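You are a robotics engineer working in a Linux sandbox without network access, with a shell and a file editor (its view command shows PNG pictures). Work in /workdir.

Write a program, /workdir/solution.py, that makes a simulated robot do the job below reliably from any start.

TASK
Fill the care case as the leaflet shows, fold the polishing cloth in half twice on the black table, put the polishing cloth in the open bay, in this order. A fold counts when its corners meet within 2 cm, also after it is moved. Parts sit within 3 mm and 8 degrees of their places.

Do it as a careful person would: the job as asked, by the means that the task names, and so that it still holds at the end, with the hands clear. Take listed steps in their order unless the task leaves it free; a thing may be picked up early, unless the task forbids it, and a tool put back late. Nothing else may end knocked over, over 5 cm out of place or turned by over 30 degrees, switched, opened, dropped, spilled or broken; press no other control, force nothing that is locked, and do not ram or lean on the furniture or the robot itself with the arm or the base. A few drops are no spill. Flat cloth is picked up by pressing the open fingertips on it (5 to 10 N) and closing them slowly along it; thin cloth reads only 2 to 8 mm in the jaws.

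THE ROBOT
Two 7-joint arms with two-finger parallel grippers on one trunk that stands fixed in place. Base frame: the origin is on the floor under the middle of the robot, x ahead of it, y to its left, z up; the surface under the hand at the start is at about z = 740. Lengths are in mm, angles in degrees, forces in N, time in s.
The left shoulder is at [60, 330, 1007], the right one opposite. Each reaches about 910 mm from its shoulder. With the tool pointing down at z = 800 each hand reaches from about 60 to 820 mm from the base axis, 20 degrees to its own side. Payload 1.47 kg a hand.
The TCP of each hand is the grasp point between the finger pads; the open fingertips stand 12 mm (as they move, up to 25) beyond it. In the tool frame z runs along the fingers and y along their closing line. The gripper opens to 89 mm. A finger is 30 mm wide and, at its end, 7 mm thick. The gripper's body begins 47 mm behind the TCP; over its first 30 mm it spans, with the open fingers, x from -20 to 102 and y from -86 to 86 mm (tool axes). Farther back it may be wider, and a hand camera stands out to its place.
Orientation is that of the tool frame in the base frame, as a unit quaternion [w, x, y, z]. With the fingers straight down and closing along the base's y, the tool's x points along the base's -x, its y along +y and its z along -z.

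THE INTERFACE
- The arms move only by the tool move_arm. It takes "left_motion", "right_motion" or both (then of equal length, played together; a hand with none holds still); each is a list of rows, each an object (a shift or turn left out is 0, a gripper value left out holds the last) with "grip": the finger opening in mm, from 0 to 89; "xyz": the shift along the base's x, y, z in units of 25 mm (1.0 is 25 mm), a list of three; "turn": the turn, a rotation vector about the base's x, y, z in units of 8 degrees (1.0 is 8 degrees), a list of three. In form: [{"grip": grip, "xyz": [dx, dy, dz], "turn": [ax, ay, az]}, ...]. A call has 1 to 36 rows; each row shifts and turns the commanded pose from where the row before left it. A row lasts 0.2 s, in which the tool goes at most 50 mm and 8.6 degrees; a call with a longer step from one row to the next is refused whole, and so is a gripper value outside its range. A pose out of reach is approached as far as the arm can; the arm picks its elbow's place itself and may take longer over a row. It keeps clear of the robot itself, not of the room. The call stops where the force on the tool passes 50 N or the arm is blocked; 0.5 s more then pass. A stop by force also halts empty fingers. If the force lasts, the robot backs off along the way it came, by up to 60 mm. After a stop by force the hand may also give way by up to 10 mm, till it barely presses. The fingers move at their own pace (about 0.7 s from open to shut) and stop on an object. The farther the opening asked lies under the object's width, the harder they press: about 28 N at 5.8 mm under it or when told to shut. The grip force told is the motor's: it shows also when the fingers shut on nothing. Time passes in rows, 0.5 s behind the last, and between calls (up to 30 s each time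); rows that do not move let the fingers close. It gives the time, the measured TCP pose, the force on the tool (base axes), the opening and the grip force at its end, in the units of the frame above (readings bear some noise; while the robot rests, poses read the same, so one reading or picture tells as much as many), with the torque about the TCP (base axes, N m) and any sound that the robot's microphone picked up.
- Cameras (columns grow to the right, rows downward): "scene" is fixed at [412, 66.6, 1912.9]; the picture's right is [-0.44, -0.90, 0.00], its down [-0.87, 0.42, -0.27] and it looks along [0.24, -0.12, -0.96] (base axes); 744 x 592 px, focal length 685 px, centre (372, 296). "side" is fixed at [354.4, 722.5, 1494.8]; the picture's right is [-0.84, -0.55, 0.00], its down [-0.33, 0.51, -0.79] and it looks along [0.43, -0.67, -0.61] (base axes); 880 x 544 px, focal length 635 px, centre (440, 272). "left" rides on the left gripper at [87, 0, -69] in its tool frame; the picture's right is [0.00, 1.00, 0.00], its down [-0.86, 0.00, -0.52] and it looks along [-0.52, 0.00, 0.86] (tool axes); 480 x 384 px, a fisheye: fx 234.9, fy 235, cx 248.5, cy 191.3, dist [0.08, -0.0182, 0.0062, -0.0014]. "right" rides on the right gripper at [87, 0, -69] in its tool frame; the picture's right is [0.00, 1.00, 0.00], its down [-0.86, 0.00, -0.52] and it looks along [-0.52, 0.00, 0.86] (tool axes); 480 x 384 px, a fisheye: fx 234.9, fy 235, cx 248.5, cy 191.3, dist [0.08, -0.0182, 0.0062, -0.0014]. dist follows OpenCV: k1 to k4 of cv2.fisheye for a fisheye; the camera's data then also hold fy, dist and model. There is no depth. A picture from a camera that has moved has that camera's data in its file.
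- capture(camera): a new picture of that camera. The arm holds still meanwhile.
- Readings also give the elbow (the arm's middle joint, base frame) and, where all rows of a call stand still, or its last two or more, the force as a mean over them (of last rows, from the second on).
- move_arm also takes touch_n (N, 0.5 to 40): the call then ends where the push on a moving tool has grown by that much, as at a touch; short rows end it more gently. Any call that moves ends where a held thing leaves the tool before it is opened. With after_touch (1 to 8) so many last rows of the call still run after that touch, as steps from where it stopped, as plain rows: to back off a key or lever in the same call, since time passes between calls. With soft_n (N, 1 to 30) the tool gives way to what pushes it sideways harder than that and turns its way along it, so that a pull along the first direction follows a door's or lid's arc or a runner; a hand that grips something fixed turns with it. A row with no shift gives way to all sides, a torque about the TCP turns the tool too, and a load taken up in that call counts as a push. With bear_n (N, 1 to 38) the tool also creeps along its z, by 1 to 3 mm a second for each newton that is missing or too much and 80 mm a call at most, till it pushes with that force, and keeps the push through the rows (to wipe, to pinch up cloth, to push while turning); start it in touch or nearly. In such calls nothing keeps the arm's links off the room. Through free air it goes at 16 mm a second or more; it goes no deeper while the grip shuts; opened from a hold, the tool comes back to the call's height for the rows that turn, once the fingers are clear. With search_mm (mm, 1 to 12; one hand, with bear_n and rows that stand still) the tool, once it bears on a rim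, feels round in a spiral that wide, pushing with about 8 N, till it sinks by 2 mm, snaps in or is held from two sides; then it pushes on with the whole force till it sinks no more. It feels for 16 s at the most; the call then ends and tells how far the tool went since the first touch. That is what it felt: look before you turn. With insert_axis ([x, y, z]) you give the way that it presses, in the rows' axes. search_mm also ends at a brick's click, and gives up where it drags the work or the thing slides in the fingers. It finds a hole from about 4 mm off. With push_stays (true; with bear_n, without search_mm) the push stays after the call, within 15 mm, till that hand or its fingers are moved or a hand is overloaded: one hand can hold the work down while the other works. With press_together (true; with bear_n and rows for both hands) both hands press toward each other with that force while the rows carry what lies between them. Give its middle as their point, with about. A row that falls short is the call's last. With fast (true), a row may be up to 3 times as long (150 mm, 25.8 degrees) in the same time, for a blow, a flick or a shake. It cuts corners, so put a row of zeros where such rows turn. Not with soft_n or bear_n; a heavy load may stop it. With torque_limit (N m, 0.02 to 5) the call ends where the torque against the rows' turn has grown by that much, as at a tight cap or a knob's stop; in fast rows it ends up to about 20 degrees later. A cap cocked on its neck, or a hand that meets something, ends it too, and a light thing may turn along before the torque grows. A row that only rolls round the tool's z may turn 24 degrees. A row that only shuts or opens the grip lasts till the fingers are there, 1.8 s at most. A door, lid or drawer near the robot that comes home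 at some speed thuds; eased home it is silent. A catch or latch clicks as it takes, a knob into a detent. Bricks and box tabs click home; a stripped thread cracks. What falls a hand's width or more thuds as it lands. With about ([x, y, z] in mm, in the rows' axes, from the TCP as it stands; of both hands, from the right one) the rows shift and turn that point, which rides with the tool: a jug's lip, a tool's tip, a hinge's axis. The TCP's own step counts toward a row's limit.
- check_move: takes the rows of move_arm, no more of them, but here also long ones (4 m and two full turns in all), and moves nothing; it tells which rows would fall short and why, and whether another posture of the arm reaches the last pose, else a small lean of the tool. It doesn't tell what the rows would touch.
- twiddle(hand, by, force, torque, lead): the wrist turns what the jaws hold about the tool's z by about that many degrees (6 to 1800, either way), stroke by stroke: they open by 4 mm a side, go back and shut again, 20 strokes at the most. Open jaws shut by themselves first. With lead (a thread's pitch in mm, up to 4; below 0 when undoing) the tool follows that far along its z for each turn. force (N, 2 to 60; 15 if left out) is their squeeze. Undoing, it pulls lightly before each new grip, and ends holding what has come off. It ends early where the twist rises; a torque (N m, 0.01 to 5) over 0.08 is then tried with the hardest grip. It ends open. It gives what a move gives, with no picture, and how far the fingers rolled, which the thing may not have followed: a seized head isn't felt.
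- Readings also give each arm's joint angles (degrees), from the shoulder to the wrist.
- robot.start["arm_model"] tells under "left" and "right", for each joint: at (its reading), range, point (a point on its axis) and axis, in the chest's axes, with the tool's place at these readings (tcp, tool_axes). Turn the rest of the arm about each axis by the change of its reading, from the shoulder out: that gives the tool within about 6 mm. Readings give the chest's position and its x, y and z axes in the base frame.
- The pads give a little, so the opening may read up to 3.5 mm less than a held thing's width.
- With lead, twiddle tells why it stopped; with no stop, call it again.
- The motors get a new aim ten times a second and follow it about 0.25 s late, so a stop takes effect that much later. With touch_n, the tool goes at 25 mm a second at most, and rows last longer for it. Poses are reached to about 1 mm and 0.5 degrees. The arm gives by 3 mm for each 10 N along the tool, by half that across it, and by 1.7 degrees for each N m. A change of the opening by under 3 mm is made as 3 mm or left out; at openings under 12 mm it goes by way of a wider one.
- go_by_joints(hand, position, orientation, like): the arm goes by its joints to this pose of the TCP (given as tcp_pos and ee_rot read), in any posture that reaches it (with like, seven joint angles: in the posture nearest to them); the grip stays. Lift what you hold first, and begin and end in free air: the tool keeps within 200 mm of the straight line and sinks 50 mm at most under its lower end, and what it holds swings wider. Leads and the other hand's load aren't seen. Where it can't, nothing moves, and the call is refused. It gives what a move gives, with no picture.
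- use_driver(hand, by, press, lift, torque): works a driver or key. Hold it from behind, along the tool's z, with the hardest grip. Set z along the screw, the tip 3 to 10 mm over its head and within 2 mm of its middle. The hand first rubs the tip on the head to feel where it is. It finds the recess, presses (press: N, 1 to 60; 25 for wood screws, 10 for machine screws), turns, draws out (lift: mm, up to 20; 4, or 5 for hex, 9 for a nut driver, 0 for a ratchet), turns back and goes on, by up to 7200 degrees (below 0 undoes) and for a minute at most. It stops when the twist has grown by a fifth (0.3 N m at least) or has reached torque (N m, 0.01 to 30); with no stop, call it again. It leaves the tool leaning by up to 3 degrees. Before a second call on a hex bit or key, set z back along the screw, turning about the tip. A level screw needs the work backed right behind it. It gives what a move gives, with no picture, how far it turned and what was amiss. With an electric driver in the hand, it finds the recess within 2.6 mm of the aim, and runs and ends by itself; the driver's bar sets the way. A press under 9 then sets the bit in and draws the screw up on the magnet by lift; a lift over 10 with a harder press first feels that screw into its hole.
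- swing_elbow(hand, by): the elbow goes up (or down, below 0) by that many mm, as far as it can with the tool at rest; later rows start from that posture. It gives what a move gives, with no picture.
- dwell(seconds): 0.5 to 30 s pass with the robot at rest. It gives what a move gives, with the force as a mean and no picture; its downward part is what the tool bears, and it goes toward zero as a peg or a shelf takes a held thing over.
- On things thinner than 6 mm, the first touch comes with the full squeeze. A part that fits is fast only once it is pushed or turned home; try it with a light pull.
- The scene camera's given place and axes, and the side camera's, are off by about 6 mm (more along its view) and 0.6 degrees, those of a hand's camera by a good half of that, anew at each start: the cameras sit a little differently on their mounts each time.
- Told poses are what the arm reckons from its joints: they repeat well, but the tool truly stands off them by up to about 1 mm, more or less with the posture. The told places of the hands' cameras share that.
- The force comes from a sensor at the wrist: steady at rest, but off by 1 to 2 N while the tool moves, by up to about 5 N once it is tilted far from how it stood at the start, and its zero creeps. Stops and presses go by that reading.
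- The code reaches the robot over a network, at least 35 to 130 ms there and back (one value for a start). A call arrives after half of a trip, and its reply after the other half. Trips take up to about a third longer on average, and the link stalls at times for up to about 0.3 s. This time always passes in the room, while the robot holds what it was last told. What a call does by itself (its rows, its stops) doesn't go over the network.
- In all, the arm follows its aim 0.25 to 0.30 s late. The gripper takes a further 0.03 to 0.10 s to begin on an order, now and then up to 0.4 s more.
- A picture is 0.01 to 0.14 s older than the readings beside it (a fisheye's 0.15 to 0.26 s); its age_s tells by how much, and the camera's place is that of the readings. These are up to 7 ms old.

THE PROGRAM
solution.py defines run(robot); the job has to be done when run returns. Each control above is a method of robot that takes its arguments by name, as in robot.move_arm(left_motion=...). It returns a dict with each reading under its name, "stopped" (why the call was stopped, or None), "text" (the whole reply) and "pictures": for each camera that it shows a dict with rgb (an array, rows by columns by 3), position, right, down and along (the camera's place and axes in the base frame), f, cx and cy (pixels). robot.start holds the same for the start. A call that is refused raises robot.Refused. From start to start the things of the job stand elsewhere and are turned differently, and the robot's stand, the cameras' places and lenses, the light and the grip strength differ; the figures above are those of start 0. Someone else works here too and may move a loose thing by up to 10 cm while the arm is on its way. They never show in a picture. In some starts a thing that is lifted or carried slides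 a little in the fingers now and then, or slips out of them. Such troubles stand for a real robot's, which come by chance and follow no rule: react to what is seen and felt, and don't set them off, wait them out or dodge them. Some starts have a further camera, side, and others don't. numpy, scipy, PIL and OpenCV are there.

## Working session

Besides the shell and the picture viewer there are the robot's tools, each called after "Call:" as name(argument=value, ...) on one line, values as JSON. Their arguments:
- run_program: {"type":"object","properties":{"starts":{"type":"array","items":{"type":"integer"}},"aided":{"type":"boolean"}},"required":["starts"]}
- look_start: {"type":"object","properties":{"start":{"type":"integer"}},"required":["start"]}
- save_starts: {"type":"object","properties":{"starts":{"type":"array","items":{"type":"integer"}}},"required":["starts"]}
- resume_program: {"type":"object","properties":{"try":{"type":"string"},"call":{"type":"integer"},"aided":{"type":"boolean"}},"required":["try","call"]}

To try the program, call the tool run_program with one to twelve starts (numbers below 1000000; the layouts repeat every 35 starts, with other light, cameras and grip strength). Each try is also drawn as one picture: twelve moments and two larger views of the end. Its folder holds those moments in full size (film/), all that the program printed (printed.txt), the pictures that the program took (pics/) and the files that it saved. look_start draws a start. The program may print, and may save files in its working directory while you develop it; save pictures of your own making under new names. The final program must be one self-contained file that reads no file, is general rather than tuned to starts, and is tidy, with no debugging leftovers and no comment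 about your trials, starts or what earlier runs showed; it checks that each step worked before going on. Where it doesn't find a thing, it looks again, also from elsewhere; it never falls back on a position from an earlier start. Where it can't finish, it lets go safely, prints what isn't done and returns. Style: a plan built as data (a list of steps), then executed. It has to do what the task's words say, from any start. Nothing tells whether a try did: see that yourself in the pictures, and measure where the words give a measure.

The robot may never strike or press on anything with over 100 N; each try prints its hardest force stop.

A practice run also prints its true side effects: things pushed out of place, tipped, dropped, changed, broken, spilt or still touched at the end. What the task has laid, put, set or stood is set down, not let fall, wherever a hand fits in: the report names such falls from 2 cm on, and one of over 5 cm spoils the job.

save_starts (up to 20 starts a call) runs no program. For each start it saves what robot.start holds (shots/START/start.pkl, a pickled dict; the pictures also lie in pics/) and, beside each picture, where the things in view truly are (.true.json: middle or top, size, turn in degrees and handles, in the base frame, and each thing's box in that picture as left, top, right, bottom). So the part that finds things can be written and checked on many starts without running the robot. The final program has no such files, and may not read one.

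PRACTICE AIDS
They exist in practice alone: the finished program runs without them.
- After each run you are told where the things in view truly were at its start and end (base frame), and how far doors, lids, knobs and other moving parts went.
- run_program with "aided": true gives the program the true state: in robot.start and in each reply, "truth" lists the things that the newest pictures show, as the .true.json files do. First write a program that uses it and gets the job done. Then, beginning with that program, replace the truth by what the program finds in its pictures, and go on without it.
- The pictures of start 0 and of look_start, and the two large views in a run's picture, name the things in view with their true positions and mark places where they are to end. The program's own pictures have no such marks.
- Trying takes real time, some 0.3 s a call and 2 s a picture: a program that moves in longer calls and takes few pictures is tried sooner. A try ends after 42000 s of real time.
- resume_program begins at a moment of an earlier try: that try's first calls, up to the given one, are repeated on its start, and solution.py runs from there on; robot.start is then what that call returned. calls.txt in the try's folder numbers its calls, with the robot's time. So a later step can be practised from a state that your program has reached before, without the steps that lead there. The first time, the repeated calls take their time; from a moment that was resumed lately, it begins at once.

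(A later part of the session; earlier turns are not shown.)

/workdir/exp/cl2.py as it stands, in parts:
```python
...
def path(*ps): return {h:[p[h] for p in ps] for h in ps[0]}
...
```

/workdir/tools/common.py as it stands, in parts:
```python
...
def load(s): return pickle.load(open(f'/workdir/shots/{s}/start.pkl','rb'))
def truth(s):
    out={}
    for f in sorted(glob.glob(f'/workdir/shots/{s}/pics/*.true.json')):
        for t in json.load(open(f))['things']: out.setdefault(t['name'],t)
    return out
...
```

```bash
cd /workdir; cat exp/cl.py exp/cl4.py exp/cl3.py exp/e7.py; sed -n 1,40p exp/cl2.py; cat tools/common.py tools/show.py tools/sum.sh
```

```text
def pinch_pose(B,h,xy,cd,g,prefer=None,lean=None):
    yaw=yaw_for(B,h,xy,cd,prefer)
    if lean is not None: return Pose.by_tip(at(xy,741+15*np.sin(np.radians(abs(lean)))),yaw,lean*heading(yaw),g)
    s=np.sign(heading(yaw)@heading(B.outward(h,xy)))
    for l in range(0,30):
        P=Pose.by_tip(at(xy,741+15*np.sin(np.radians(l))),yaw,s*l*heading(yaw),g)
        if B.stretch(h,P.raised(20))<ARM_SPAN-2: return P
    return None
def over(B,h,P,z=100):
    Q=B.reaching(h,P.tip()+[0,0,z],P.yaw)
    return Q if B.stretch(h,P.raised(z))>ARM_SPAN-2 else P.raised(z)
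def do_pinch(B,Ps,g,f=7,n=3,lift=25,z=100):
    B.move({h:[B.aim[h].at_height(max(B.aim[h].pos[2],765+z-20)),over(B,h,P,z),P.raised(8)] for h,P in Ps.items()},grip=g,speed=400,pressing=True)
    for h,P in Ps.items():
        B.move({h:P.raised(-6)},speed=25,touch_n=3,pressing=True)
        B.set_grip(h,[g]*3+list(np.linspace(g,0,n+1)[1:]),bear_n=f)
    for h in Ps:
        try: B.move({h:B.aim[h].raised(lift)},speed=100)
        except Trouble as e: log(e)
    return all(B.gap(h)>0.6 for h in Ps)
def corner_pinch(B,h,i,prefer):
    for tr in range(4):
        c=B.corners(); mid=np.array(B.T('polishing cloth')['centre']); d=unit((mid-c[i])[:2])
        P=pinch_pose(B,h,c[i][:2]+d*(34+4*tr),d if tr%2==0 else across(d),36,prefer) or pinch_pose(B,h,c[i][:2]+d*(36+4*tr),across(d),36,prefer)
        if do_pinch(B,{h:P},36): return
    raise Trouble('no pinch')
def place(B):
    tb=B.T('black table')['top']; c=B.T('care case')
    ym=c['centre'][1]+abs(np.sin(np.radians(c['yaw'])))*108+abs(np.cos(np.radians(c['yaw'])))*166
    return tb[0]-355, max(ym+200,60)
def hang_lay(B,shake=False):
    x0,Y=place(B)
    a,b=B.aim['left'].pos,B.aim['right'].pos
    w=norm((a-b)[:2]); turn=wrap(90-bearing(a-b))
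    yaw={h:np.clip(B.aim[h].yaw+turn,-100 if h=='left' else -115,115 if h=='left' else 100) for h in HANDS}
    def both(x,z,w): return {h:B.reaching(h,[x,Y+SIDE[h]*w/2,z],yaw[h]) for h in HANDS}
    def path(*ps): return {h:[p[h] for p in ps] for h in HANDS}
    w=max(w-15,190)
    X=max(x0+60,330)
    B.move(path({h:B.reaching(h,B.aim[h].tip()+[-30,0,80],B.aim[h].yaw) for h in HANDS},both(X,1060,w)))
    B.move(both(X,1060,400),speed=25,touch_n=2.0)
    w=norm(B.aim['left'].tip()-B.aim['right'].tip())-3
    log('STRETCH',w)
    if shake:
        B.move(path(both(X+80,1090,w-6),both(X-40,1060,w-6),both(X+80,1090,w-6),both(X,1060,w)),speed=650)
    B.look('side')
    xs=max(x0-25,260)
    B.move(path(both(xs,1050,w),both(xs+20,980,w),both(x0+215,790,w),both(x0+300,756,w)),speed=200)
    B.set_grip(HANDS,[30])
    B.move({h:[over(B,h,B.aim[h],70),home(h)] for h in HANDS},speed=400); B.look('scene','laid')
    log('LAID',B.cl())
def order(B):
    c=B.corners(); i=np.argsort(c[:,0]); near=sorted(i[:2],key=lambda k:-c[k,1]); far=sorted(i[2:],key=lambda k:-c[k,1])
    return dict(zip(HANDS,near)),dict(zip(HANDS,far))
def flat(B):
    c=B.corners(); s=[norm(c[i]-c[i-1]) for i in range(4)]
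    log('SIDES',r0(s),r0([norm(c[0]-c[2]),norm(c[1]-c[3])]))
    return min(s)>285 and B.T('polishing cloth')['lies_open']>.92
def flatten(B):
    B.move({h:home(h) for h in HANDS},speed=500); B.look('scene')
    B.verbose=False; clear_parts(B,380); B.verbose=True
    corner_pinch(B,'left',2,0)
    c=B.corners()
    B.move({'left':B.reaching('left',at(c[3][:2]+[150,170],820),B.aim['left'].yaw+45)})
    corner_pinch(B,'right',3,-20)
    hang_lay(B,START%2==1)
    for k in range(3):
        if flat(B): return
        near,far=order(B)
        for h in HANDS: corner_pinch(B,h,near[h],SIDE[h]*10)
        hang_lay(B,START%2==1)
    flat(B)
def fold1(B,g,inx,iny,along,zrel=752,apex=.75,lean_end=0,f=7):
    near,far=order(B); c=B.corners()[:,:2]; Ps={}; tgt={}
    for h in HANDS:
        u=unit(c[near[h]]-c[far[h]]); v=unit(c[far[OTHER[h]]]-c[far[h]])
        Ps[h]=pinch_pose(B,h,c[far[h]]+u*inx+v*iny,u if along else v,g,SIDE[h]*80 if along else 0)
        tgt[h]=c[near[h]]-u*inx+unit(c[near[OTHER[h]]]-c[near[h]])*iny
    if not do_pinch(B,Ps,g,f,lift=12): raise Trouble('fold1 pinch')
    paths={}
    for h in HANDS:
        p0=Ps[h].tip()[:2]; L=norm(tgt[h]-p0); pts=[]
        for t in np.linspace(0,1,9)[1:]:
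            q=at(p0+(tgt[h]-p0)*(1-np.cos(np.pi*t))/2,zrel+np.sin(np.pi*t)*L/2*apex)
            P=B.reaching(h,q,Ps[h].yaw)
            if lean_end and t*lean_end>norm(P.lean): P=Pose.by_tip(q,P.yaw,unit(p0-tgt[h])*lean_end*t)
            pts.append(P)
        paths[h]=pts
    B.move(paths,speed=150)
    B.look('side','held1')
    B.set_grip(HANDS,[25])
    B.move({h:[B.aim[h].raised(60),home(h)] for h in HANDS},speed=300); B.look('scene','fold1')
    d=B.corners()
    log('FOLD1',[r0(d[far[h]]-d[near[h]]) for h in HANDS],'moved',[r0(d[near[h],:2]-c[near[h]]) for h in HANDS],B.T('polishing cloth')['top_z'])
    return near,far
def spread(B):
    c=B.corners(); return r0([norm(c[i]-c[j]) for i,j in ((0,1),(1,2),(2,3),(3,0),(0,2),(1,3))])
def fold2(B,near,far,g,ins,mode,f=7):
    c=B.corners()[:,:2]; h='left'
    L=(c[near['left']]+c[far['left']])/2; R=(c[near['right']]+c[far['right']])/2
    u=unit(R-L); v=across(u)
    p0=(L+u*ins if mode!='mid' else (L+R)/2)+v*70; p1=R-u*ins+v*70
    P=pinch_pose(B,h,p0,u,g,0)
    if not do_pinch(B,{h:P},g,f,lift=12): raise Trouble('fold2 pinch')
    if mode=='mid':
        B.move({h:P.raised(165)},speed=120); B.look('side','held2')
        B.move({h:[P.shifted(at(-u*15,130)),P.shifted(at(-u*140,25)),P.shifted(at(-u*160,12))]},speed=120)
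    else:
        n=norm(p1-p0)
        B.move({h:[Pose.by_tip(at(p0+(p1-p0)*(1-np.cos(np.pi*t))/2,756+np.sin(np.pi*t)*n/2*.75),P.yaw) for t in np.linspace(0,1,9)[1:]]},speed=150)
    B.look('side','held2')
    B.set_grip(h,[30])
    B.move({h:[B.aim[h].raised(70),home(h)]},speed=300); B.look('scene','fold2'); B.look('side','fold2')
    log('FOLD2',spread(B),B.cl(),B.T('polishing cloth')['top_z'])
def unpinch(B,hs,g,f=5):
    B.set_grip(hs,[0]*3+list(np.linspace(0,g,7)[1:]),bear_n=f)
def hang_lay(B,end):
    x0,Y=place(B)
    a,b=B.aim['left'].pos,B.aim['right'].pos
    w=norm((a-b)[:2]); turn=wrap(90-bearing(a-b))
    yaw={h:np.clip(B.aim[h].yaw+turn,-100 if h=='left' else -115,115 if h=='left' else 100) for h in HANDS}
    def both(x,z,w): return {h:B.reaching(h,[x,Y+SIDE[h]*w/2,z],yaw[h]) for h in HANDS}
    w=max(w-15,190)
    X=max(x0+60,330)
    B.move(path({h:B.reaching(h,B.aim[h].tip()+[-30,0,80],B.aim[h].yaw) for h in HANDS},both(X,1060,w)))
    B.move(both(X,1060,400),speed=25,touch_n=2.0)
    w=norm(B.aim['left'].tip()-B.aim['right'].tip())-3
    log('STRETCH',w,yaw)
    xs=max(x0-25,260)
    if end==0:
        B.move(path(both(xs,1050,w),both(xs+20,980,w),both(x0+215,790,w),both(x0+300,756,w)),speed=200)
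        B.set_grip(HANDS,[30])
    else:
        B.move(path(both(xs,1050,w),both(xs+20,980,w),both(x0+215,800,w),both(x0+300,778,w),both(x0+275,746,w-30)),speed=200)
        if end==1:
            B.move(both(x0+295,746,w),speed=60,pressing=True)
            unpinch(B,HANDS,40,4)
        else:
            unpinch(B,HANDS,30,4)
            B.send({h:[{'xyz':[.25,SIDE[h]*.17,0]}]*4 for h in HANDS},bear_n=3)
            for h in HANDS: B.aim[h]=B.measured(h)
    B.move({h:[over(B,h,B.aim[h],70),home(h)] for h in HANDS},speed=400); B.look('scene','laid')
    log('LAID',B.cl())
def flatten1(B,end):
    B.move({h:home(h) for h in HANDS},speed=500); B.look('scene')
    B.verbose=False; clear_parts(B,380); B.verbose=True
    corner_pinch(B,'left',2,0)
    c=B.corners()
    B.move({'left':B.reaching('left',at(c[3][:2]+[150,170],820),B.aim['left'].yaw+45)})
    corner_pinch(B,'right',3,-20)
    hang_lay(B,end)
    flat(B)
def press_close(B,Ps,g,f,n=10):
    B.move({h:P.raised(3) for h,P in Ps.items()},speed=50,pressing=True,grip=g)
    B.set_grip(list(Ps),[g]*5+list(np.linspace(g,0,n+1)[1:])+[0,0],bear_n=f)
    try: B.move({h:P.raised(12) for h,P in Ps.items()},speed=50,rest=2)
    except Trouble as e: log('LIFT',e)
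def stroke(B,xy,by,yaws,f=3,g=0):
    Ps={h:B.reaching(h,at(xy[h],741),yaws[h],g) for h in xy}
    B.move({h:[over(B,h,P,60),P.raised(12)] for h,P in Ps.items()},grip=g,speed=400)
    B.move({h:P.raised(2) for h,P in Ps.items()},speed=50,pressing=True)
    n=max(int(max(norm(b) for b in by.values())/8),2)
    B.send({h:[{}]*4+[{'xyz':[*(by[h]/n/25),0]}]*n for h in Ps},bear_n=f)
    for h in Ps: B.aim[h]=B.measured(h)
    B.move({h:over(B,h,B.aim[h],50) for h in Ps},speed=200)
def leaned(B,h,tip,yaw,lean):
    P=Pose.by_tip(tip,yaw,lean); out=heading(B.outward(h,tip))
    while B.stretch(h,P)>ARM_SPAN-4 and norm(lean)<45: lean=lean+out; P=Pose.by_tip(tip,yaw,lean)
    return P
def drag_lay(B,tips,yaws,d,hang,start,drop=175,lean=35,tag=''):
    def both(s,z,l=0): return {h:leaned(B,h,at(tips[h]+d*(s+start),740+z),yaws[h],-d*l) for h in tips}
    B.move(path(both(-start,hang+25),both(-25,hang+30)),speed=120,rest=3); B.look('side','hang'+tag)
    log('HANG',[B.gap(h) for h in tips],r0(740+hang+30-B.corners()[:,2]))
    B.move(path(both(0,hang),both(90,60,lean/2),both(150,18,lean),both(drop,12,lean)),speed=120)
    B.set_grip(list(tips),[26])
    B.move(path(both(drop+25,16,lean),both(drop+45,45,lean),both(drop+45,90,0)),speed=120)
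    B.move({h:home(h) for h in tips},speed=400); B.look('scene','fold'+tag)
def smooth_far(B,f=3):
    near,far=order(B); c=B.corners()[:,:2]; m=c.mean(0)
    d={h:unit(c[far[h]]-m) for h in HANDS}
    stroke(B,{h:c[far[h]]-d[h]*20 for h in HANDS},{h:unit(c[far[h]]-c[near[h]]+.35*(c[far[h]]-c[far[OTHER[h]]]))*32 for h in HANDS},{h:0 for h in HANDS},f)
    log('SMOOTH',spread(B),B.cl())
def fold_1(B,g,f,off=0,L=None):
    near,far=order(B); c=B.corners()[:,:2]
    v=unit(c[near['left']]-c[near['right']]); u=-across(v)
    L=L or max(norm(c[far[h]]-c[near[h]]) for h in HANDS)
    Ps={h:pinch_pose(B,h,c[near[h]]+unit(c[far[h]]-c[near[h]])*(L/2+off)-SIDE[h]*v*16,u,g,SIDE[h]*80) for h in HANDS}
    B.move({h:[over(B,h,P,70),P.raised(25)] for h,P in Ps.items()},grip=g,speed=400)
    press_close(B,Ps,g,f)
    e=B.corners()[:,:2]
    log('PINCH1',g,f,[(B.gap(h),r0([(Ps[h].pos[:2]-e[near[h]])@u,(e[far[h]]-Ps[h].pos[:2])@u])) for h in HANDS])
    x0=B.T('black table')['top'][0]-355
    drag_lay(B,{h:Ps[h].tip(g)[:2] for h in HANDS},{h:Ps[h].yaw for h in HANDS},-u,140,(Ps['left'].pos[0]+Ps['right'].pos[0])/2-(x0+250),tag='1')
    e=B.corners()
    log('FOLD1',[r0(e[far[h]]-e[near[h]]) for h in HANDS],B.T('polishing cloth')['top_z'])
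    return near,far
def fold_2(B,near,far,g,f,ins,off=0):
    h='left'
    c=B.corners()[:,:2]; L=(c[near['left']]+c[far['left']])/2; R=(c[near['right']]+c[far['right']])/2
    v=unit(L-R); u=-across(v); p=(L+R)/2-u*ins+v*off
    P=pinch_pose(B,h,p,v,g,0)
    B.move({h:[over(B,h,P,70),P.raised(25)]},grip=g,speed=400); B.look(h,'hover2')
    press_close(B,{h:P},g,f); e=B.corners()[:,:2]
    log('PINCH2',g,f,B.gap(h),r0([(e[k]-p)@v for k in (near['left'],far['left'],near['right'],far['right'])]))
    B.look(h,'pinched2')
    drag_lay(B,{h:p},{h:P.yaw},v,125 if g>60 else 140,-90,tag="2",drop=160 if g>60 else 175)
    log('FOLD2',spread(B),B.cl(),B.T('polishing cloth')['top_z'])
    return u,v,p
def carry(B,u,v,p,g,ins):
    h='left'; m=B.corners()[:,:2].mean(0); q=m+v*(138-ins); q+=u*((p-q)@u)
    P=pinch_pose(B,h,q,v,g,0)
    B.move({h:[over(B,h,P,70),P.raised(25)]},grip=g,speed=400); B.look(h,'hover3')
    press_close(B,{h:P},g,10); B.look(h,'pinched3')
    drag_lay(B,{h:q},{h:P.yaw},v,120,-150,tag='3',drop=160,lean=20)
    log('CARRY',spread(B),B.cl(),B.T('polishing cloth')['top_z'])
STARTS=[1,36,71,4,39,22,13,16,20,23,8,6]
def experiment(B):
    k=STARTS.index(START)
    flatten1(B,1)
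    for i in range(2):
        smooth_far(B)
        if B.T('polishing cloth')['lies_open']>=.99: break
    near,far=fold_1(B,76,10)
    g,f,ins=[(80,13,45),(42,15,70),(42,15,45),(80,9,58)][k%4]
    log('VAR',g,f,ins)
    u,v,p=fold_2(B,near,far,g,f,ins)
    carry(B,u,v,p,[60,40,50][k%3],[12,4,18][k%3])

def pinch2(B,Ps,g,f=7,n=8,lift=15,z=70,together=True,pics=False):
    B.move({h:[B.aim[h].at_height(max(B.aim[h].pos[2],765+z)),over(B,h,P,z),P.raised(12)] for h,P in Ps.items()},grip=g,speed=400,pressing=True)
    B.move({h:P.raised(3) for h,P in Ps.items()},speed=25,pressing=True)
    for hs in ([list(Ps)] if together else [[h] for h in Ps]):
        B.set_grip(hs,[g]*6+list(np.linspace(g,0,n+1)[1:])+[0,0],bear_n=f)
    if pics:
        for h in Ps: B.look(h,'pinched')
    try:
        if lift: B.move({h:P.raised(lift) for h,P in Ps.items()},speed=100)
    except Trouble as e: log(e)
    return all(B.gap(h)>0.8 for h in Ps)
def path(*ps): return {h:[p[h] for p in ps] for h in ps[0]}
def flatten1(B):
    B.move({h:home(h) for h in HANDS},speed=500); B.look('scene')
    B.verbose=False; clear_parts(B,380); B.verbose=True
    corner_pinch(B,'left',2,0)
    c=B.corners()
    B.move({'left':B.reaching('left',at(c[3][:2]+[150,170],820),B.aim['left'].yaw+45)})
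    corner_pinch(B,'right',3,-20)
    hang_lay(B,False)
    flat(B)
def midfold(B,g=30,ins=15,way=-1,lean=35,extra=50,f=7,n=8,together=True):
    near,far=order(B); c=B.corners()[:,:2]
    v=unit(c[near['left']]-c[near['right']]); u=-across(v)
    m={h:c[near[h]]+u*150 for h in HANDS}
    for tr in range(2):
        Ps={h:pinch_pose(B,h,m[h]-SIDE[h]*v*(ins+6*tr),u,g,SIDE[h]*80) for h in HANDS}
        if pinch2(B,Ps,g+10*tr,f,n,together=together): break
        log('MIDMISS')
    else: raise Trouble('mid pinch')
    e=B.corners()[:,:2]
    log('TAKEUP',[r0([(e[near[h]]-c[near[h]])@u,(c[far[h]]-e[far[h]])@u]) for h in HANDS])
    d=u*way
    def both(s,z,l=0): return {h:Pose.by_tip(at(Ps[h].tip(g)[:2]+d*s,740+z),Ps[h].yaw,-d*l) for h in HANDS}
    B.move(path(both(0,175),both(-60,180)),speed=120,rest=3); B.look('side','hang')
    e=B.corners()
    log('HANG',[r0([920-e[near[h],2],920-e[far[h],2]]) for h in HANDS])
    B.move(path(both(-20,150),both(40,70,lean/2),both(40+extra,18,lean),both(60+extra,10,lean)),speed=120)
    B.set_grip(HANDS,[24])
import pickle, json, glob, os, numpy as np, cv2
def load(s): return pickle.load(open(f'/workdir/shots/{s}/start.pkl','rb'))
def truth(s):
    out={}
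    for f in sorted(glob.glob(f'/workdir/shots/{s}/pics/*.true.json')):
        for t in json.load(open(f))['things']: out.setdefault(t['name'],t)
    return out
def save(name,rgb): cv2.imwrite('/workdir/view/'+name,np.ascontiguousarray(rgb[...,::-1]))
def tile(ims,n):
    h=max(i.shape[0] for i in ims); w=max(i.shape[1] for i in ims)
    r=(len(ims)+n-1)//n
    o=np.zeros((r*h,n*w,3),np.uint8)
    for k,i in enumerate(ims): o[k//n*h:k//n*h+i.shape[0],k%n*w:k%n*w+i.shape[1]]=i
    return o
def label(im,t):
    im=np.ascontiguousarray(im).copy(); cv2.putText(im,str(t),(5,22),0,0.7,(255,255,0),2); return im
def pics(run,pat='*'):
    return sorted(f for f in glob.glob(f'/workdir/runs/{run}/pics/{pat}.png'))
def rd(f): return cv2.imread(f)[...,::-1].copy()
def pic(f):
    p=json.load(open(f[:-4]+'.json')); p['rgb']=rd(f); return p
def zoom(im,k): return cv2.resize(im,None,fx=k,fy=k,interpolation=cv2.INTER_CUBIC if k>1 else cv2.INTER_AREA)
def nm(f): return os.path.basename(f)[:-4]
def obs(run):
    out=[]
    for f in sorted(glob.glob(f'/workdir/runs/{run}/obs/*.pkl')):
        o=pickle.load(open(f,'rb')); o['pic']['rgb']=rd(f'/workdir/runs/{run}/pics/'+o['file']); o['k']=int(f[-7:-4]); o['run']=run
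        o['T']={t['name']:t for t in o['truth']}; out.append(o)
    return out
def runs(n): return sorted((os.path.basename(p) for p in glob.glob(f'/workdir/runs/{n:03d}_*')),key=lambda r:int(r.split('start')[1].split('_')[0]))
def src(*names):
    import types,sys
    m=types.ModuleType('S'); sys.modules['S']=m
    for f in sorted(glob.glob('/workdir/src/*.py')):
        if not names or os.path.basename(f)[0] in names: exec(compile(open(f).read(),f,'exec'),m.__dict__)
    return m
def top(S,o,half=220,cell=1.0,z=743,centre=None,mark=True,gamma=.8):
    v=S.View(o['pic']); c=o['T'].get('polishing cloth')
    if o.get('mount') is not None: v=v.remounted(o['mount'])
    g=S.Grid(centre if centre is not None else c['centre'],half,cell)
    im=v.sample(S.at(g.xy,z)); im=((im/255.)**gamma*255).astype(np.uint8)
    if mark and c:
        for i,p in enumerate(c['own_corners']):
            u=g.pixel(v.on_level(v.project(p),z)).astype(int); cv2.circle(im,tuple(u.tolist()),4,(0,255,255),1); cv2.putText(im,str(i),tuple((u+5).tolist()),0,.4,(0,255,255))
    return label(im,f"{o['run'].split('start')[1]}:{o['k']} {o['tag']}")
import sys; sys.path.insert(0,'/workdir/tools')
from common import *
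S=src('a')
def cropc(o,half=190,size=400):
    v=S.View(o['pic']); im=o['pic']['rgb']
    if o['cam'] in('left','right'): im=im[:, 48:432]; return label(cv2.resize(im,(size,size)),f"{o['k']} {o['tag']}")
    c=np.array(o['T']['polishing cloth']['centre']); p=v.project(c); k=v.focal[0]/np.linalg.norm(c-v.pos)*half
    M=np.array([[size/2/k,0,size/2-p[0]*size/2/k],[0,size/2/k,size/2-p[1]*size/2/k]])
    return label(((cv2.warpAffine(im,M,(size,size),flags=cv2.INTER_CUBIC)/255.)**.8*255).astype(np.uint8),f"{o['run'].split('start')[1]}:{o['k']} {o['tag']}")
if __name__=='__main__':
    n=int(sys.argv[1]); sel=sys.argv[2:] ; ims=[]
    for r in runs(n):
        for o in obs(r):
            if not sel or o['tag'] in sel or o['cam']+':'+o['tag'] in sel: ims.append(cropc(o,size=int(os.environ.get('SZ',400)),half=int(os.environ.get('HALF',190))))
    save('a.png',tile(ims,int(os.environ.get('N',3))))
#!/bin/bash
# sum.sh RUN [pattern] : capitalised log lines per start
P='^[A-Z]{3}|Trouble|Error|^clear|^  after'; [ -n "$2" ] && P="$2"
for d in $(ls -d /workdir/runs/$(printf %03d $1)_* | sort -t t -k3 -n); do echo "== ${d##*start}"; grep -hE "$P" $d/log.txt | grep -v "^STRETCH\|^SIDES\|raise" | cut -c1-${W:-130}; done
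```

```bash
cd /workdir; tools/sum.sh 12 | head -150
```

```text
== 1
LAID [[439, -127, 741], [424, 165, 744], [722, 191, 741], [718, -100, 741]] 0.97
SMOOTH [293, 316, 297, 305, 434, 423] [[453, -117, 741], [438, 176, 744], [753, 197, 741], [758, -100, 744]] 1.0
PINCH1 76 10 [(2.4, [121, 125]), (2.4, [124, 121])]
HANG [2.4, 2.4] [130, 128, 129, 127]
FOLD1 [[2, 5, 2], [-1, 3, 4]] 749.0
VAR 80 13 45
PINCH2 80 13 3.6 [111, 114, -125, -116]
<run_path>.Trouble: the left arm fell short of its aim
== 4
LAID [[330, -106, 741], [334, 190, 743], [625, 195, 741], [622, -96, 741]] 0.95
SMOOTH [293, 314, 297, 317, 436, 428] [[343, -103, 741], [341, 190, 743], [655, 202, 741], [660, -95, 742]] 1.0
PINCH1 76 10 [(5.6, [125, 119]), (2.4, [124, 126])]
HANG [5.6, 2.4] [127, 125, 130, 127]
FOLD1 [[11, 3, 0], [-1, 0, 3]] 756.0
VAR 80 9 58
PINCH2 80 9 4.1 [116, 117, -118, -110]
<run_path>.Trouble: the left arm fell short of its aim
== 6
LAID [[383, -110, 743], [383, 184, 741], [692, 183, 741], [658, -103, 741]] 0.96
SMOOTH [293, 311, 296, 308, 434, 421] [[391, -90, 743], [411, 202, 742], [722, 190, 741], [699, -105, 745]] 1.0
PINCH1 76 10 [(2.4, [119, 123]), (2.4, [123, 124])]
HANG [2.4, 2.4] [129, 124, 125, 128]
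FOLD1 [[2, 7, 3], [0, 5, 6]] 750.0
VAR 80 9 58
PINCH2 80 9 3.2 [109, 114, -124, -109]
HANG [3.2] [117, 118, 115, 108]
FOLD2 [32, 17, 13, 15, 21, 27] [[567, 0, 741], [536, 6, 741], [551, 14, 741], [561, 11, 749]] 0.29 763.0
HANG [3.6] [137, 136, 133, 120]
CARRY [38, 39, 9, 18, 13, 34] [[553, 9, 741], [515, 12, 741], [553, 22, 741], [546, 24, 747]] 0.25 777.0
== 8
LAID [[412, -30, 741], [430, 265, 741], [725, 261, 741], [723, -34, 741]] 0.97
SMOOTH [293, 310, 293, 313, 434, 421] [[436, -28, 741], [447, 265, 741], [757, 264, 741], [749, -29, 742]] 1.0
PINCH1 76 10 [(3.7, [118, 124]), (2.5, [121, 124])]
HANG [3.7, 2.5] [131, 124, 128, 128]
FOLD1 [[4, 7, 1], [2, 6, 2]] 765.0
VAR 42 15 45
LIFT the left arm fell short of its aim
PINCH2 42 15 2.5 [137, 129, -147, -127]
HANG [2.5] [169, 159, 137, 134]
FOLD2 [291, 169, 6, 124, 128, 172] [[609, -52, 747], [492, 214, 744], [587, 74, 741], [584, 69, 742]] 0.31 782.0
HANG [2.5] [149, 146, 117, 120]
CARRY [261, 164, 5, 98, 98, 164] [[647, 5, 741], [493, 216, 744], [598, 90, 743], [594, 87, 745]] 0.32 779.0
== 13
LAID [[383, -89, 741], [404, 204, 741], [675, 195, 741], [676, -99, 742]] 0.93
SMOOTH [294, 267, 293, 317, 407, 419] [[397, -66, 741], [435, 226, 741], [701, 205, 741], [713, -88, 743]] 0.94
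SMOOTH [296, 272, 296, 317, 408, 426] [[423, -62, 741], [462, 231, 741], [733, 204, 741], [739, -92, 744]] 0.96
PINCH1 76 10 [(12.1, [124, 121]), (2.3, [122, 123])]
HANG [12.1, 2.3] [127, 128, 132, 125]
FOLD1 [[14, -7, 5], [-3, -5, 4]] 756.0
VAR 42 15 45
LIFT the left arm fell short of its aim
PINCH2 42 15 3.2 [133, 123, -130, -133]
HANG [3.2] [141, 146, 131, 136]
FOLD2 [24, 55, 27, 12, 33, 32] [[523, 18, 741], [499, 18, 741], [552, 34, 742], [530, 20, 750]] 0.27 767.0
HANG [4.0] [104, 126, 123, 94]
CARRY [48, 60, 64, 52, 14, 37] [[541, 45, 748], [494, 39, 742], [554, 42, 743], [499, 75, 749]] 0.26 783.0
== 16
LAID [[393, -125, 741], [381, 167, 742], [673, 194, 741], [669, -101, 741]] 0.94
SMOOTH [289, 309, 295, 299, 434, 409] [[407, -116, 741], [393, 173, 742], [701, 203, 741], [705, -92, 745]] 0.97
SMOOTH [290, 311, 297, 312, 435, 421] [[420, -98, 741], [417, 192, 742], [727, 210, 741], [732, -87, 745]] 0.99
PINCH1 76 10 [(2.3, [119, 123]), (2.3, [122, 122])]
HANG [2.3, 2.3] [128, 125, 127, 125]
FOLD1 [[3, 8, 1], [-2, 5, 5]] 749.0
VAR 80 9 58
PINCH2 80 9 3.4 [109, 113, -116, -109]
HANG [3.4] [118, 117, 118, 117]
FOLD2 [7, 13, 27, 18, 15, 16] [[545, 2, 743], [540, 7, 741], [550, 16, 742], [528, 2, 750]] 0.25 770.0
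HANG [2.3] [149, 145, 136, 131]
CARRY [31, 91, 43, 56, 60, 82] [[503, 63, 741], [489, 91, 741], [542, 17, 741], [517, 22, 776]] 0.23 790.0
== 20
LAID [[366, -133, 741], [329, 159, 741], [626, 195, 741], [628, -83, 741]] 0.9
SMOOTH [294, 314, 280, 295, 431, 405] [[364, -117, 741], [345, 176, 741], [658, 198, 741], [657, -82, 741]] 0.96
SMOOTH [292, 311, 280, 308, 431, 411] [[378, -111, 741], [372, 181, 741], [683, 194, 741], [685, -86, 741]] 0.96
PINCH1 76 10 [(2.4, [121, 125]), (10.1, [109, 125])]
HANG [2.4, 9.4] [110, 125, 128, 123]
FOLD1 [[4, 19, 0], [21, 18, 3]] 770.0
VAR 80 13 45
<run_path>.Trouble: the left arm fell short of its aim
== 22
clear singles adapter stopped in row 3 (left hand): the held thing left the tool; the commanded pose is now the measured one
LAID [[335, -120, 741], [326, 174, 744], [622, 193, 741], [626, -101, 741]] 0.96
SMOOTH [292, 314, 298, 312, 434, 427] [[349, -110, 741], [340, 182, 744], [654, 199, 741], [661, -99, 744]] 1.0
PINCH1 76 10 [(3.6, [124, 128]), (2.8, [123, 122])]
HANG [3.6, 2.8] [129, 127, 128, 127]
FOLD1 [[8, 4, 1], [-1, 0, 4]] 763.0
VAR 42 15 70
LIFT the left arm fell short of its aim
PINCH2 42 15 2.8 [139, 131, -139, -134]
<run_path>.Trouble: the left arm fell short of its aim
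== 23
clear tip putty pot stopped in row 9 (left hand): the held thing left the tool; the commanded pose is now the measured one
AttributeError: 'NoneType' object has no attribute 'tip'
== 36
LAID [[441, -130, 741], [423, 166, 744], [721, 187, 743], [716, -103, 741]] 0.94
SMOOTH [293, 315, 297, 302, 434, 420] [[449, -116, 741], [437, 177, 744], [751, 195, 743], [751, -102, 743]] 0.99
PINCH1 76 10 [(3.6, [123, 126]), (2.5, [123, 121])]
HANG [3.6, 2.5] [127, 128, 128, 125]
FOLD1 [[6, 5, 3], [0, 3, 5]] 765.0
VAR 42 15 70
LIFT the left arm fell short of its aim
PINCH2 42 15 2.1 [135, 128, -146, -132]
HANG [2.1] [169, 169, 138, 138]
FOLD2 [158, 171, 10, 119, 127, 164] [[516, -95, 741], [438, 42, 742], [603, -3, 742], [595, -6, 748]] 0.31 785.0
HANG [6.5] [149, 148, 146, 126]
CARRY [112, 90, 34, 143, 128, 122] [[477, -69, 741], [457, 41, 741], [547, 38, 748], [577, 31, 763]] 0.26 788.0
== 39
LAID [[345, -128, 741], [322, 167, 744], [623, 194, 741], [607, -82, 741]] 0.94
SMOOTH [294, 315, 290, 288, 435, 403] [[356, -113, 741], [339, 180, 744], [653, 205, 741], [643, -85, 741]] 0.98
SMOOTH [292, 314, 294, 302, 434, 416] [[373, -95, 741], [367, 197, 744], [681, 211, 741], [675, -83, 741]] 1.0
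PINCH1 76 10 [(2.9, [123, 124]), (2.4, [123, 120])]
HANG [2.9, 2.4] [128, 118, 127, 121]
FOLD1 [[28, 19, 0], [-6, 0, 9]] 758.0
VAR 80 13 45
PINCH2 80 13 12.1 [99, 111, -106, -106]
<run_path>.Trouble: the left arm fell short of its aim
== 71
LAID [[436, -123, 741], [422, 170, 744], [728, 191, 742], [711, -101, 741]] 0.96
SMOOTH [293, 314, 295, 301, 435, 416] [[454, -113, 741], [444, 180, 744], [757, 199, 742], [755, -96, 743]] 0.99
PINCH1 76 10 [(3.1, [125, 120]), (2.4, [123, 120])]
HANG [3.1, 2.4] [127, 127, 125, 125]
FOLD1 [[7, 5, 2], [-1, 4, 4]] 756.0
VAR 42 15 45
LIFT the left arm fell short of its aim
PINCH2 42 15 2.4 [138, 125, -146, -128]
<run_path>.Trouble: the left arm fell short of its aim
```

```bash
cd /workdir; SZ=330 N=6 HALF=150 python3 tools/show.py 12 side:fold2 scene:fold2 side:fold3 scene:fold3 side:hang2 side:hang3; python3 - <<'E'
import sys; sys.path.insert(0,'tools')
from common import *
import json
t=truth(0)
for k,v in t.items(): print(k,json.dumps(v)[:900])
s=load(0); print(s['arm_model'])
E
```

```text
care case {"name": "care case", "centre": [758.0, -396.0, 760.0], "size": [216.0, 332.0, 40.0], "yaw": 158.0, "tilt": 0, "foot_top_z": [740.0, 780.0], "box": [-8, 204, 113, 305]}
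groove wash bottle {"name": "groove wash bottle", "centre": [469.0, 211.0, 789.0], "size": [34.0, 34.0, 98.0], "yaw": 116.0, "tilt": 0, "foot_top_z": [740.0, 838.0], "box": [289, 127, 325, 172]}
stylus drops vial {"name": "stylus drops vial", "centre": [594.0, 289.0, 770.0], "size": [22.0, 22.0, 60.0], "yaw": -48.0, "tilt": 0, "foot_top_z": [740.0, 800.0], "box": [328, 198, 350, 227]}
bubble level {"name": "bubble level", "centre": [817.0, 415.0, 756.0], "size": [42.0, 42.0, 32.0], "yaw": 175.0, "tilt": 0, "foot_top_z": [740.0, 772.0]}
singles adapter {"name": "singles adapter", "centre": [726.0, 257.0, 759.0], "size": [38.0, 38.0, 38.0], "yaw": -72.0, "tilt": 0, "foot_top_z": [740.0, 778.0], "box": [298, 247, 319, 270]}
tip putty pot {"name": "tip putty pot", "centre": [594.0, 40.0, 760.0], "size": [28.0, 28.0, 40.0], "yaw": -169.0, "tilt": 0, "foot_top_z": [740.0, 780.0], "box": [186, 199, 206, 225]}
groove brush {"name": "groove brush", "centre": [570.0, 207.0, 759.0], "size": [80.0, 26.0, 38.0], "yaw": 5.0, "tilt": 0, "foot_top_z": [740.0, 778.0], "box": [285, 173, 303, 223]}
polishing cloth {"name": "polishing cloth", "centre": [684.0, 67.0, 761.0], "corners": [[824.0, 16.0, 746.0], [621.0, 167.0, 766.0], [610.0, 63.0, 743.0], [750.0, -39.0, 752.0]], "top_z": 798.0, "own_corners": [[615.0, 151.0, 741.0], [677.0, 60.0, 741.0], [824.0, 16.0, 746.0], [610.0, 63.0, 743.0]], "lies_open": 0.24, "box": [169, 211, 269, 285]}
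black table {"name": "black table", "top": [800.0, -70.0, 740.0], "size": [1290.0, 710.0], "yaw": -90.0}
open bay {"name": "open bay", "top": [781.0, -339.0, 748.0], "size": [200.0, 194.0], "yaw": 158.0}
{'left': {'at': [41.02, -9.29, -13.05, 119.1, -2.24, 70.03, -151.04], 'range': [[-175.0, 175.0], [-116.0, 118.0], [-175.0, 175.0], [-3.0, 181.0], [-175.0, 175.0], [-95.0, 178.0], [-175.0, 175.0]], 'point': [[60.0, 330.0, 0.0], [60.0, 330.0, 0.0], [24.3, 361.1, 289.2], [70.2, 336.9, 297.4], [376.6, 171.2, 252.9], [376.6, 171.2, 252.9], [443.0, 134.6, 155.8]], 'axis': [[0.0, 0.0, -1.0], [0.6563, 0.7545, 0.0], [0.1219, -0.106, -0.9869], [0.4712, 0.8813, -0.0365], [-0.8226, 0.454, 0.3424], [0.4832, 0.8755, 0.0002], [0.0008, -0.0006, 1.0]], 'slides': [False, False, False, False, False, False, False], 'tcp': [442.9, 134.7, 6.0], 'tool_axes': [[-1.0, -0.0012, 0.0008], [-0.0012, 1.0, 0.0006], [-0.0008, 0.0006, -1.0]]}, 'right': {'at': [84.35, -25.48, -49.86, 116.91, -19.47, 80.65, -139.2], 'range': [[-175.0, 175.0], [-116.0, 118.0], [-175.0, 175.0], [-3.0, 181.0], [-175.0, 175.0], [-95.0, 178.0], [-175.0, 175.0]], 'point': [[60.0, -330.0, 0.0], [60.0, -330.0, 0.0], [47.6, -455.4, 264.5], [90.5, -429.0, 279.1], [372.7, -220.6, 295.9], [372.7, -220.6, 295.9], [430.4, -171.0, 199.0]], 'axis': [[0.0, 0.0, 1.0], [-0.9951, 0.0984, 0.0], [-0.0424, -0.4281, 0.9027], [-0.5736, 0.7502, 0.3289], [0.7486, 0.6431, -0.1613], [-0.6517, 0.7585, -0.0001], [0.001, 0.0007, -1.0]], 'slides': [False, False, False, False, False, False, False], 'tcp': [430.6, -170.9, 49.2], 'tool_axes': [[-1.0, 0.0023, -0.001], [0.0023, 1.0, 0.0007], [0.001, 0.0007, -1.0]]}}
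```

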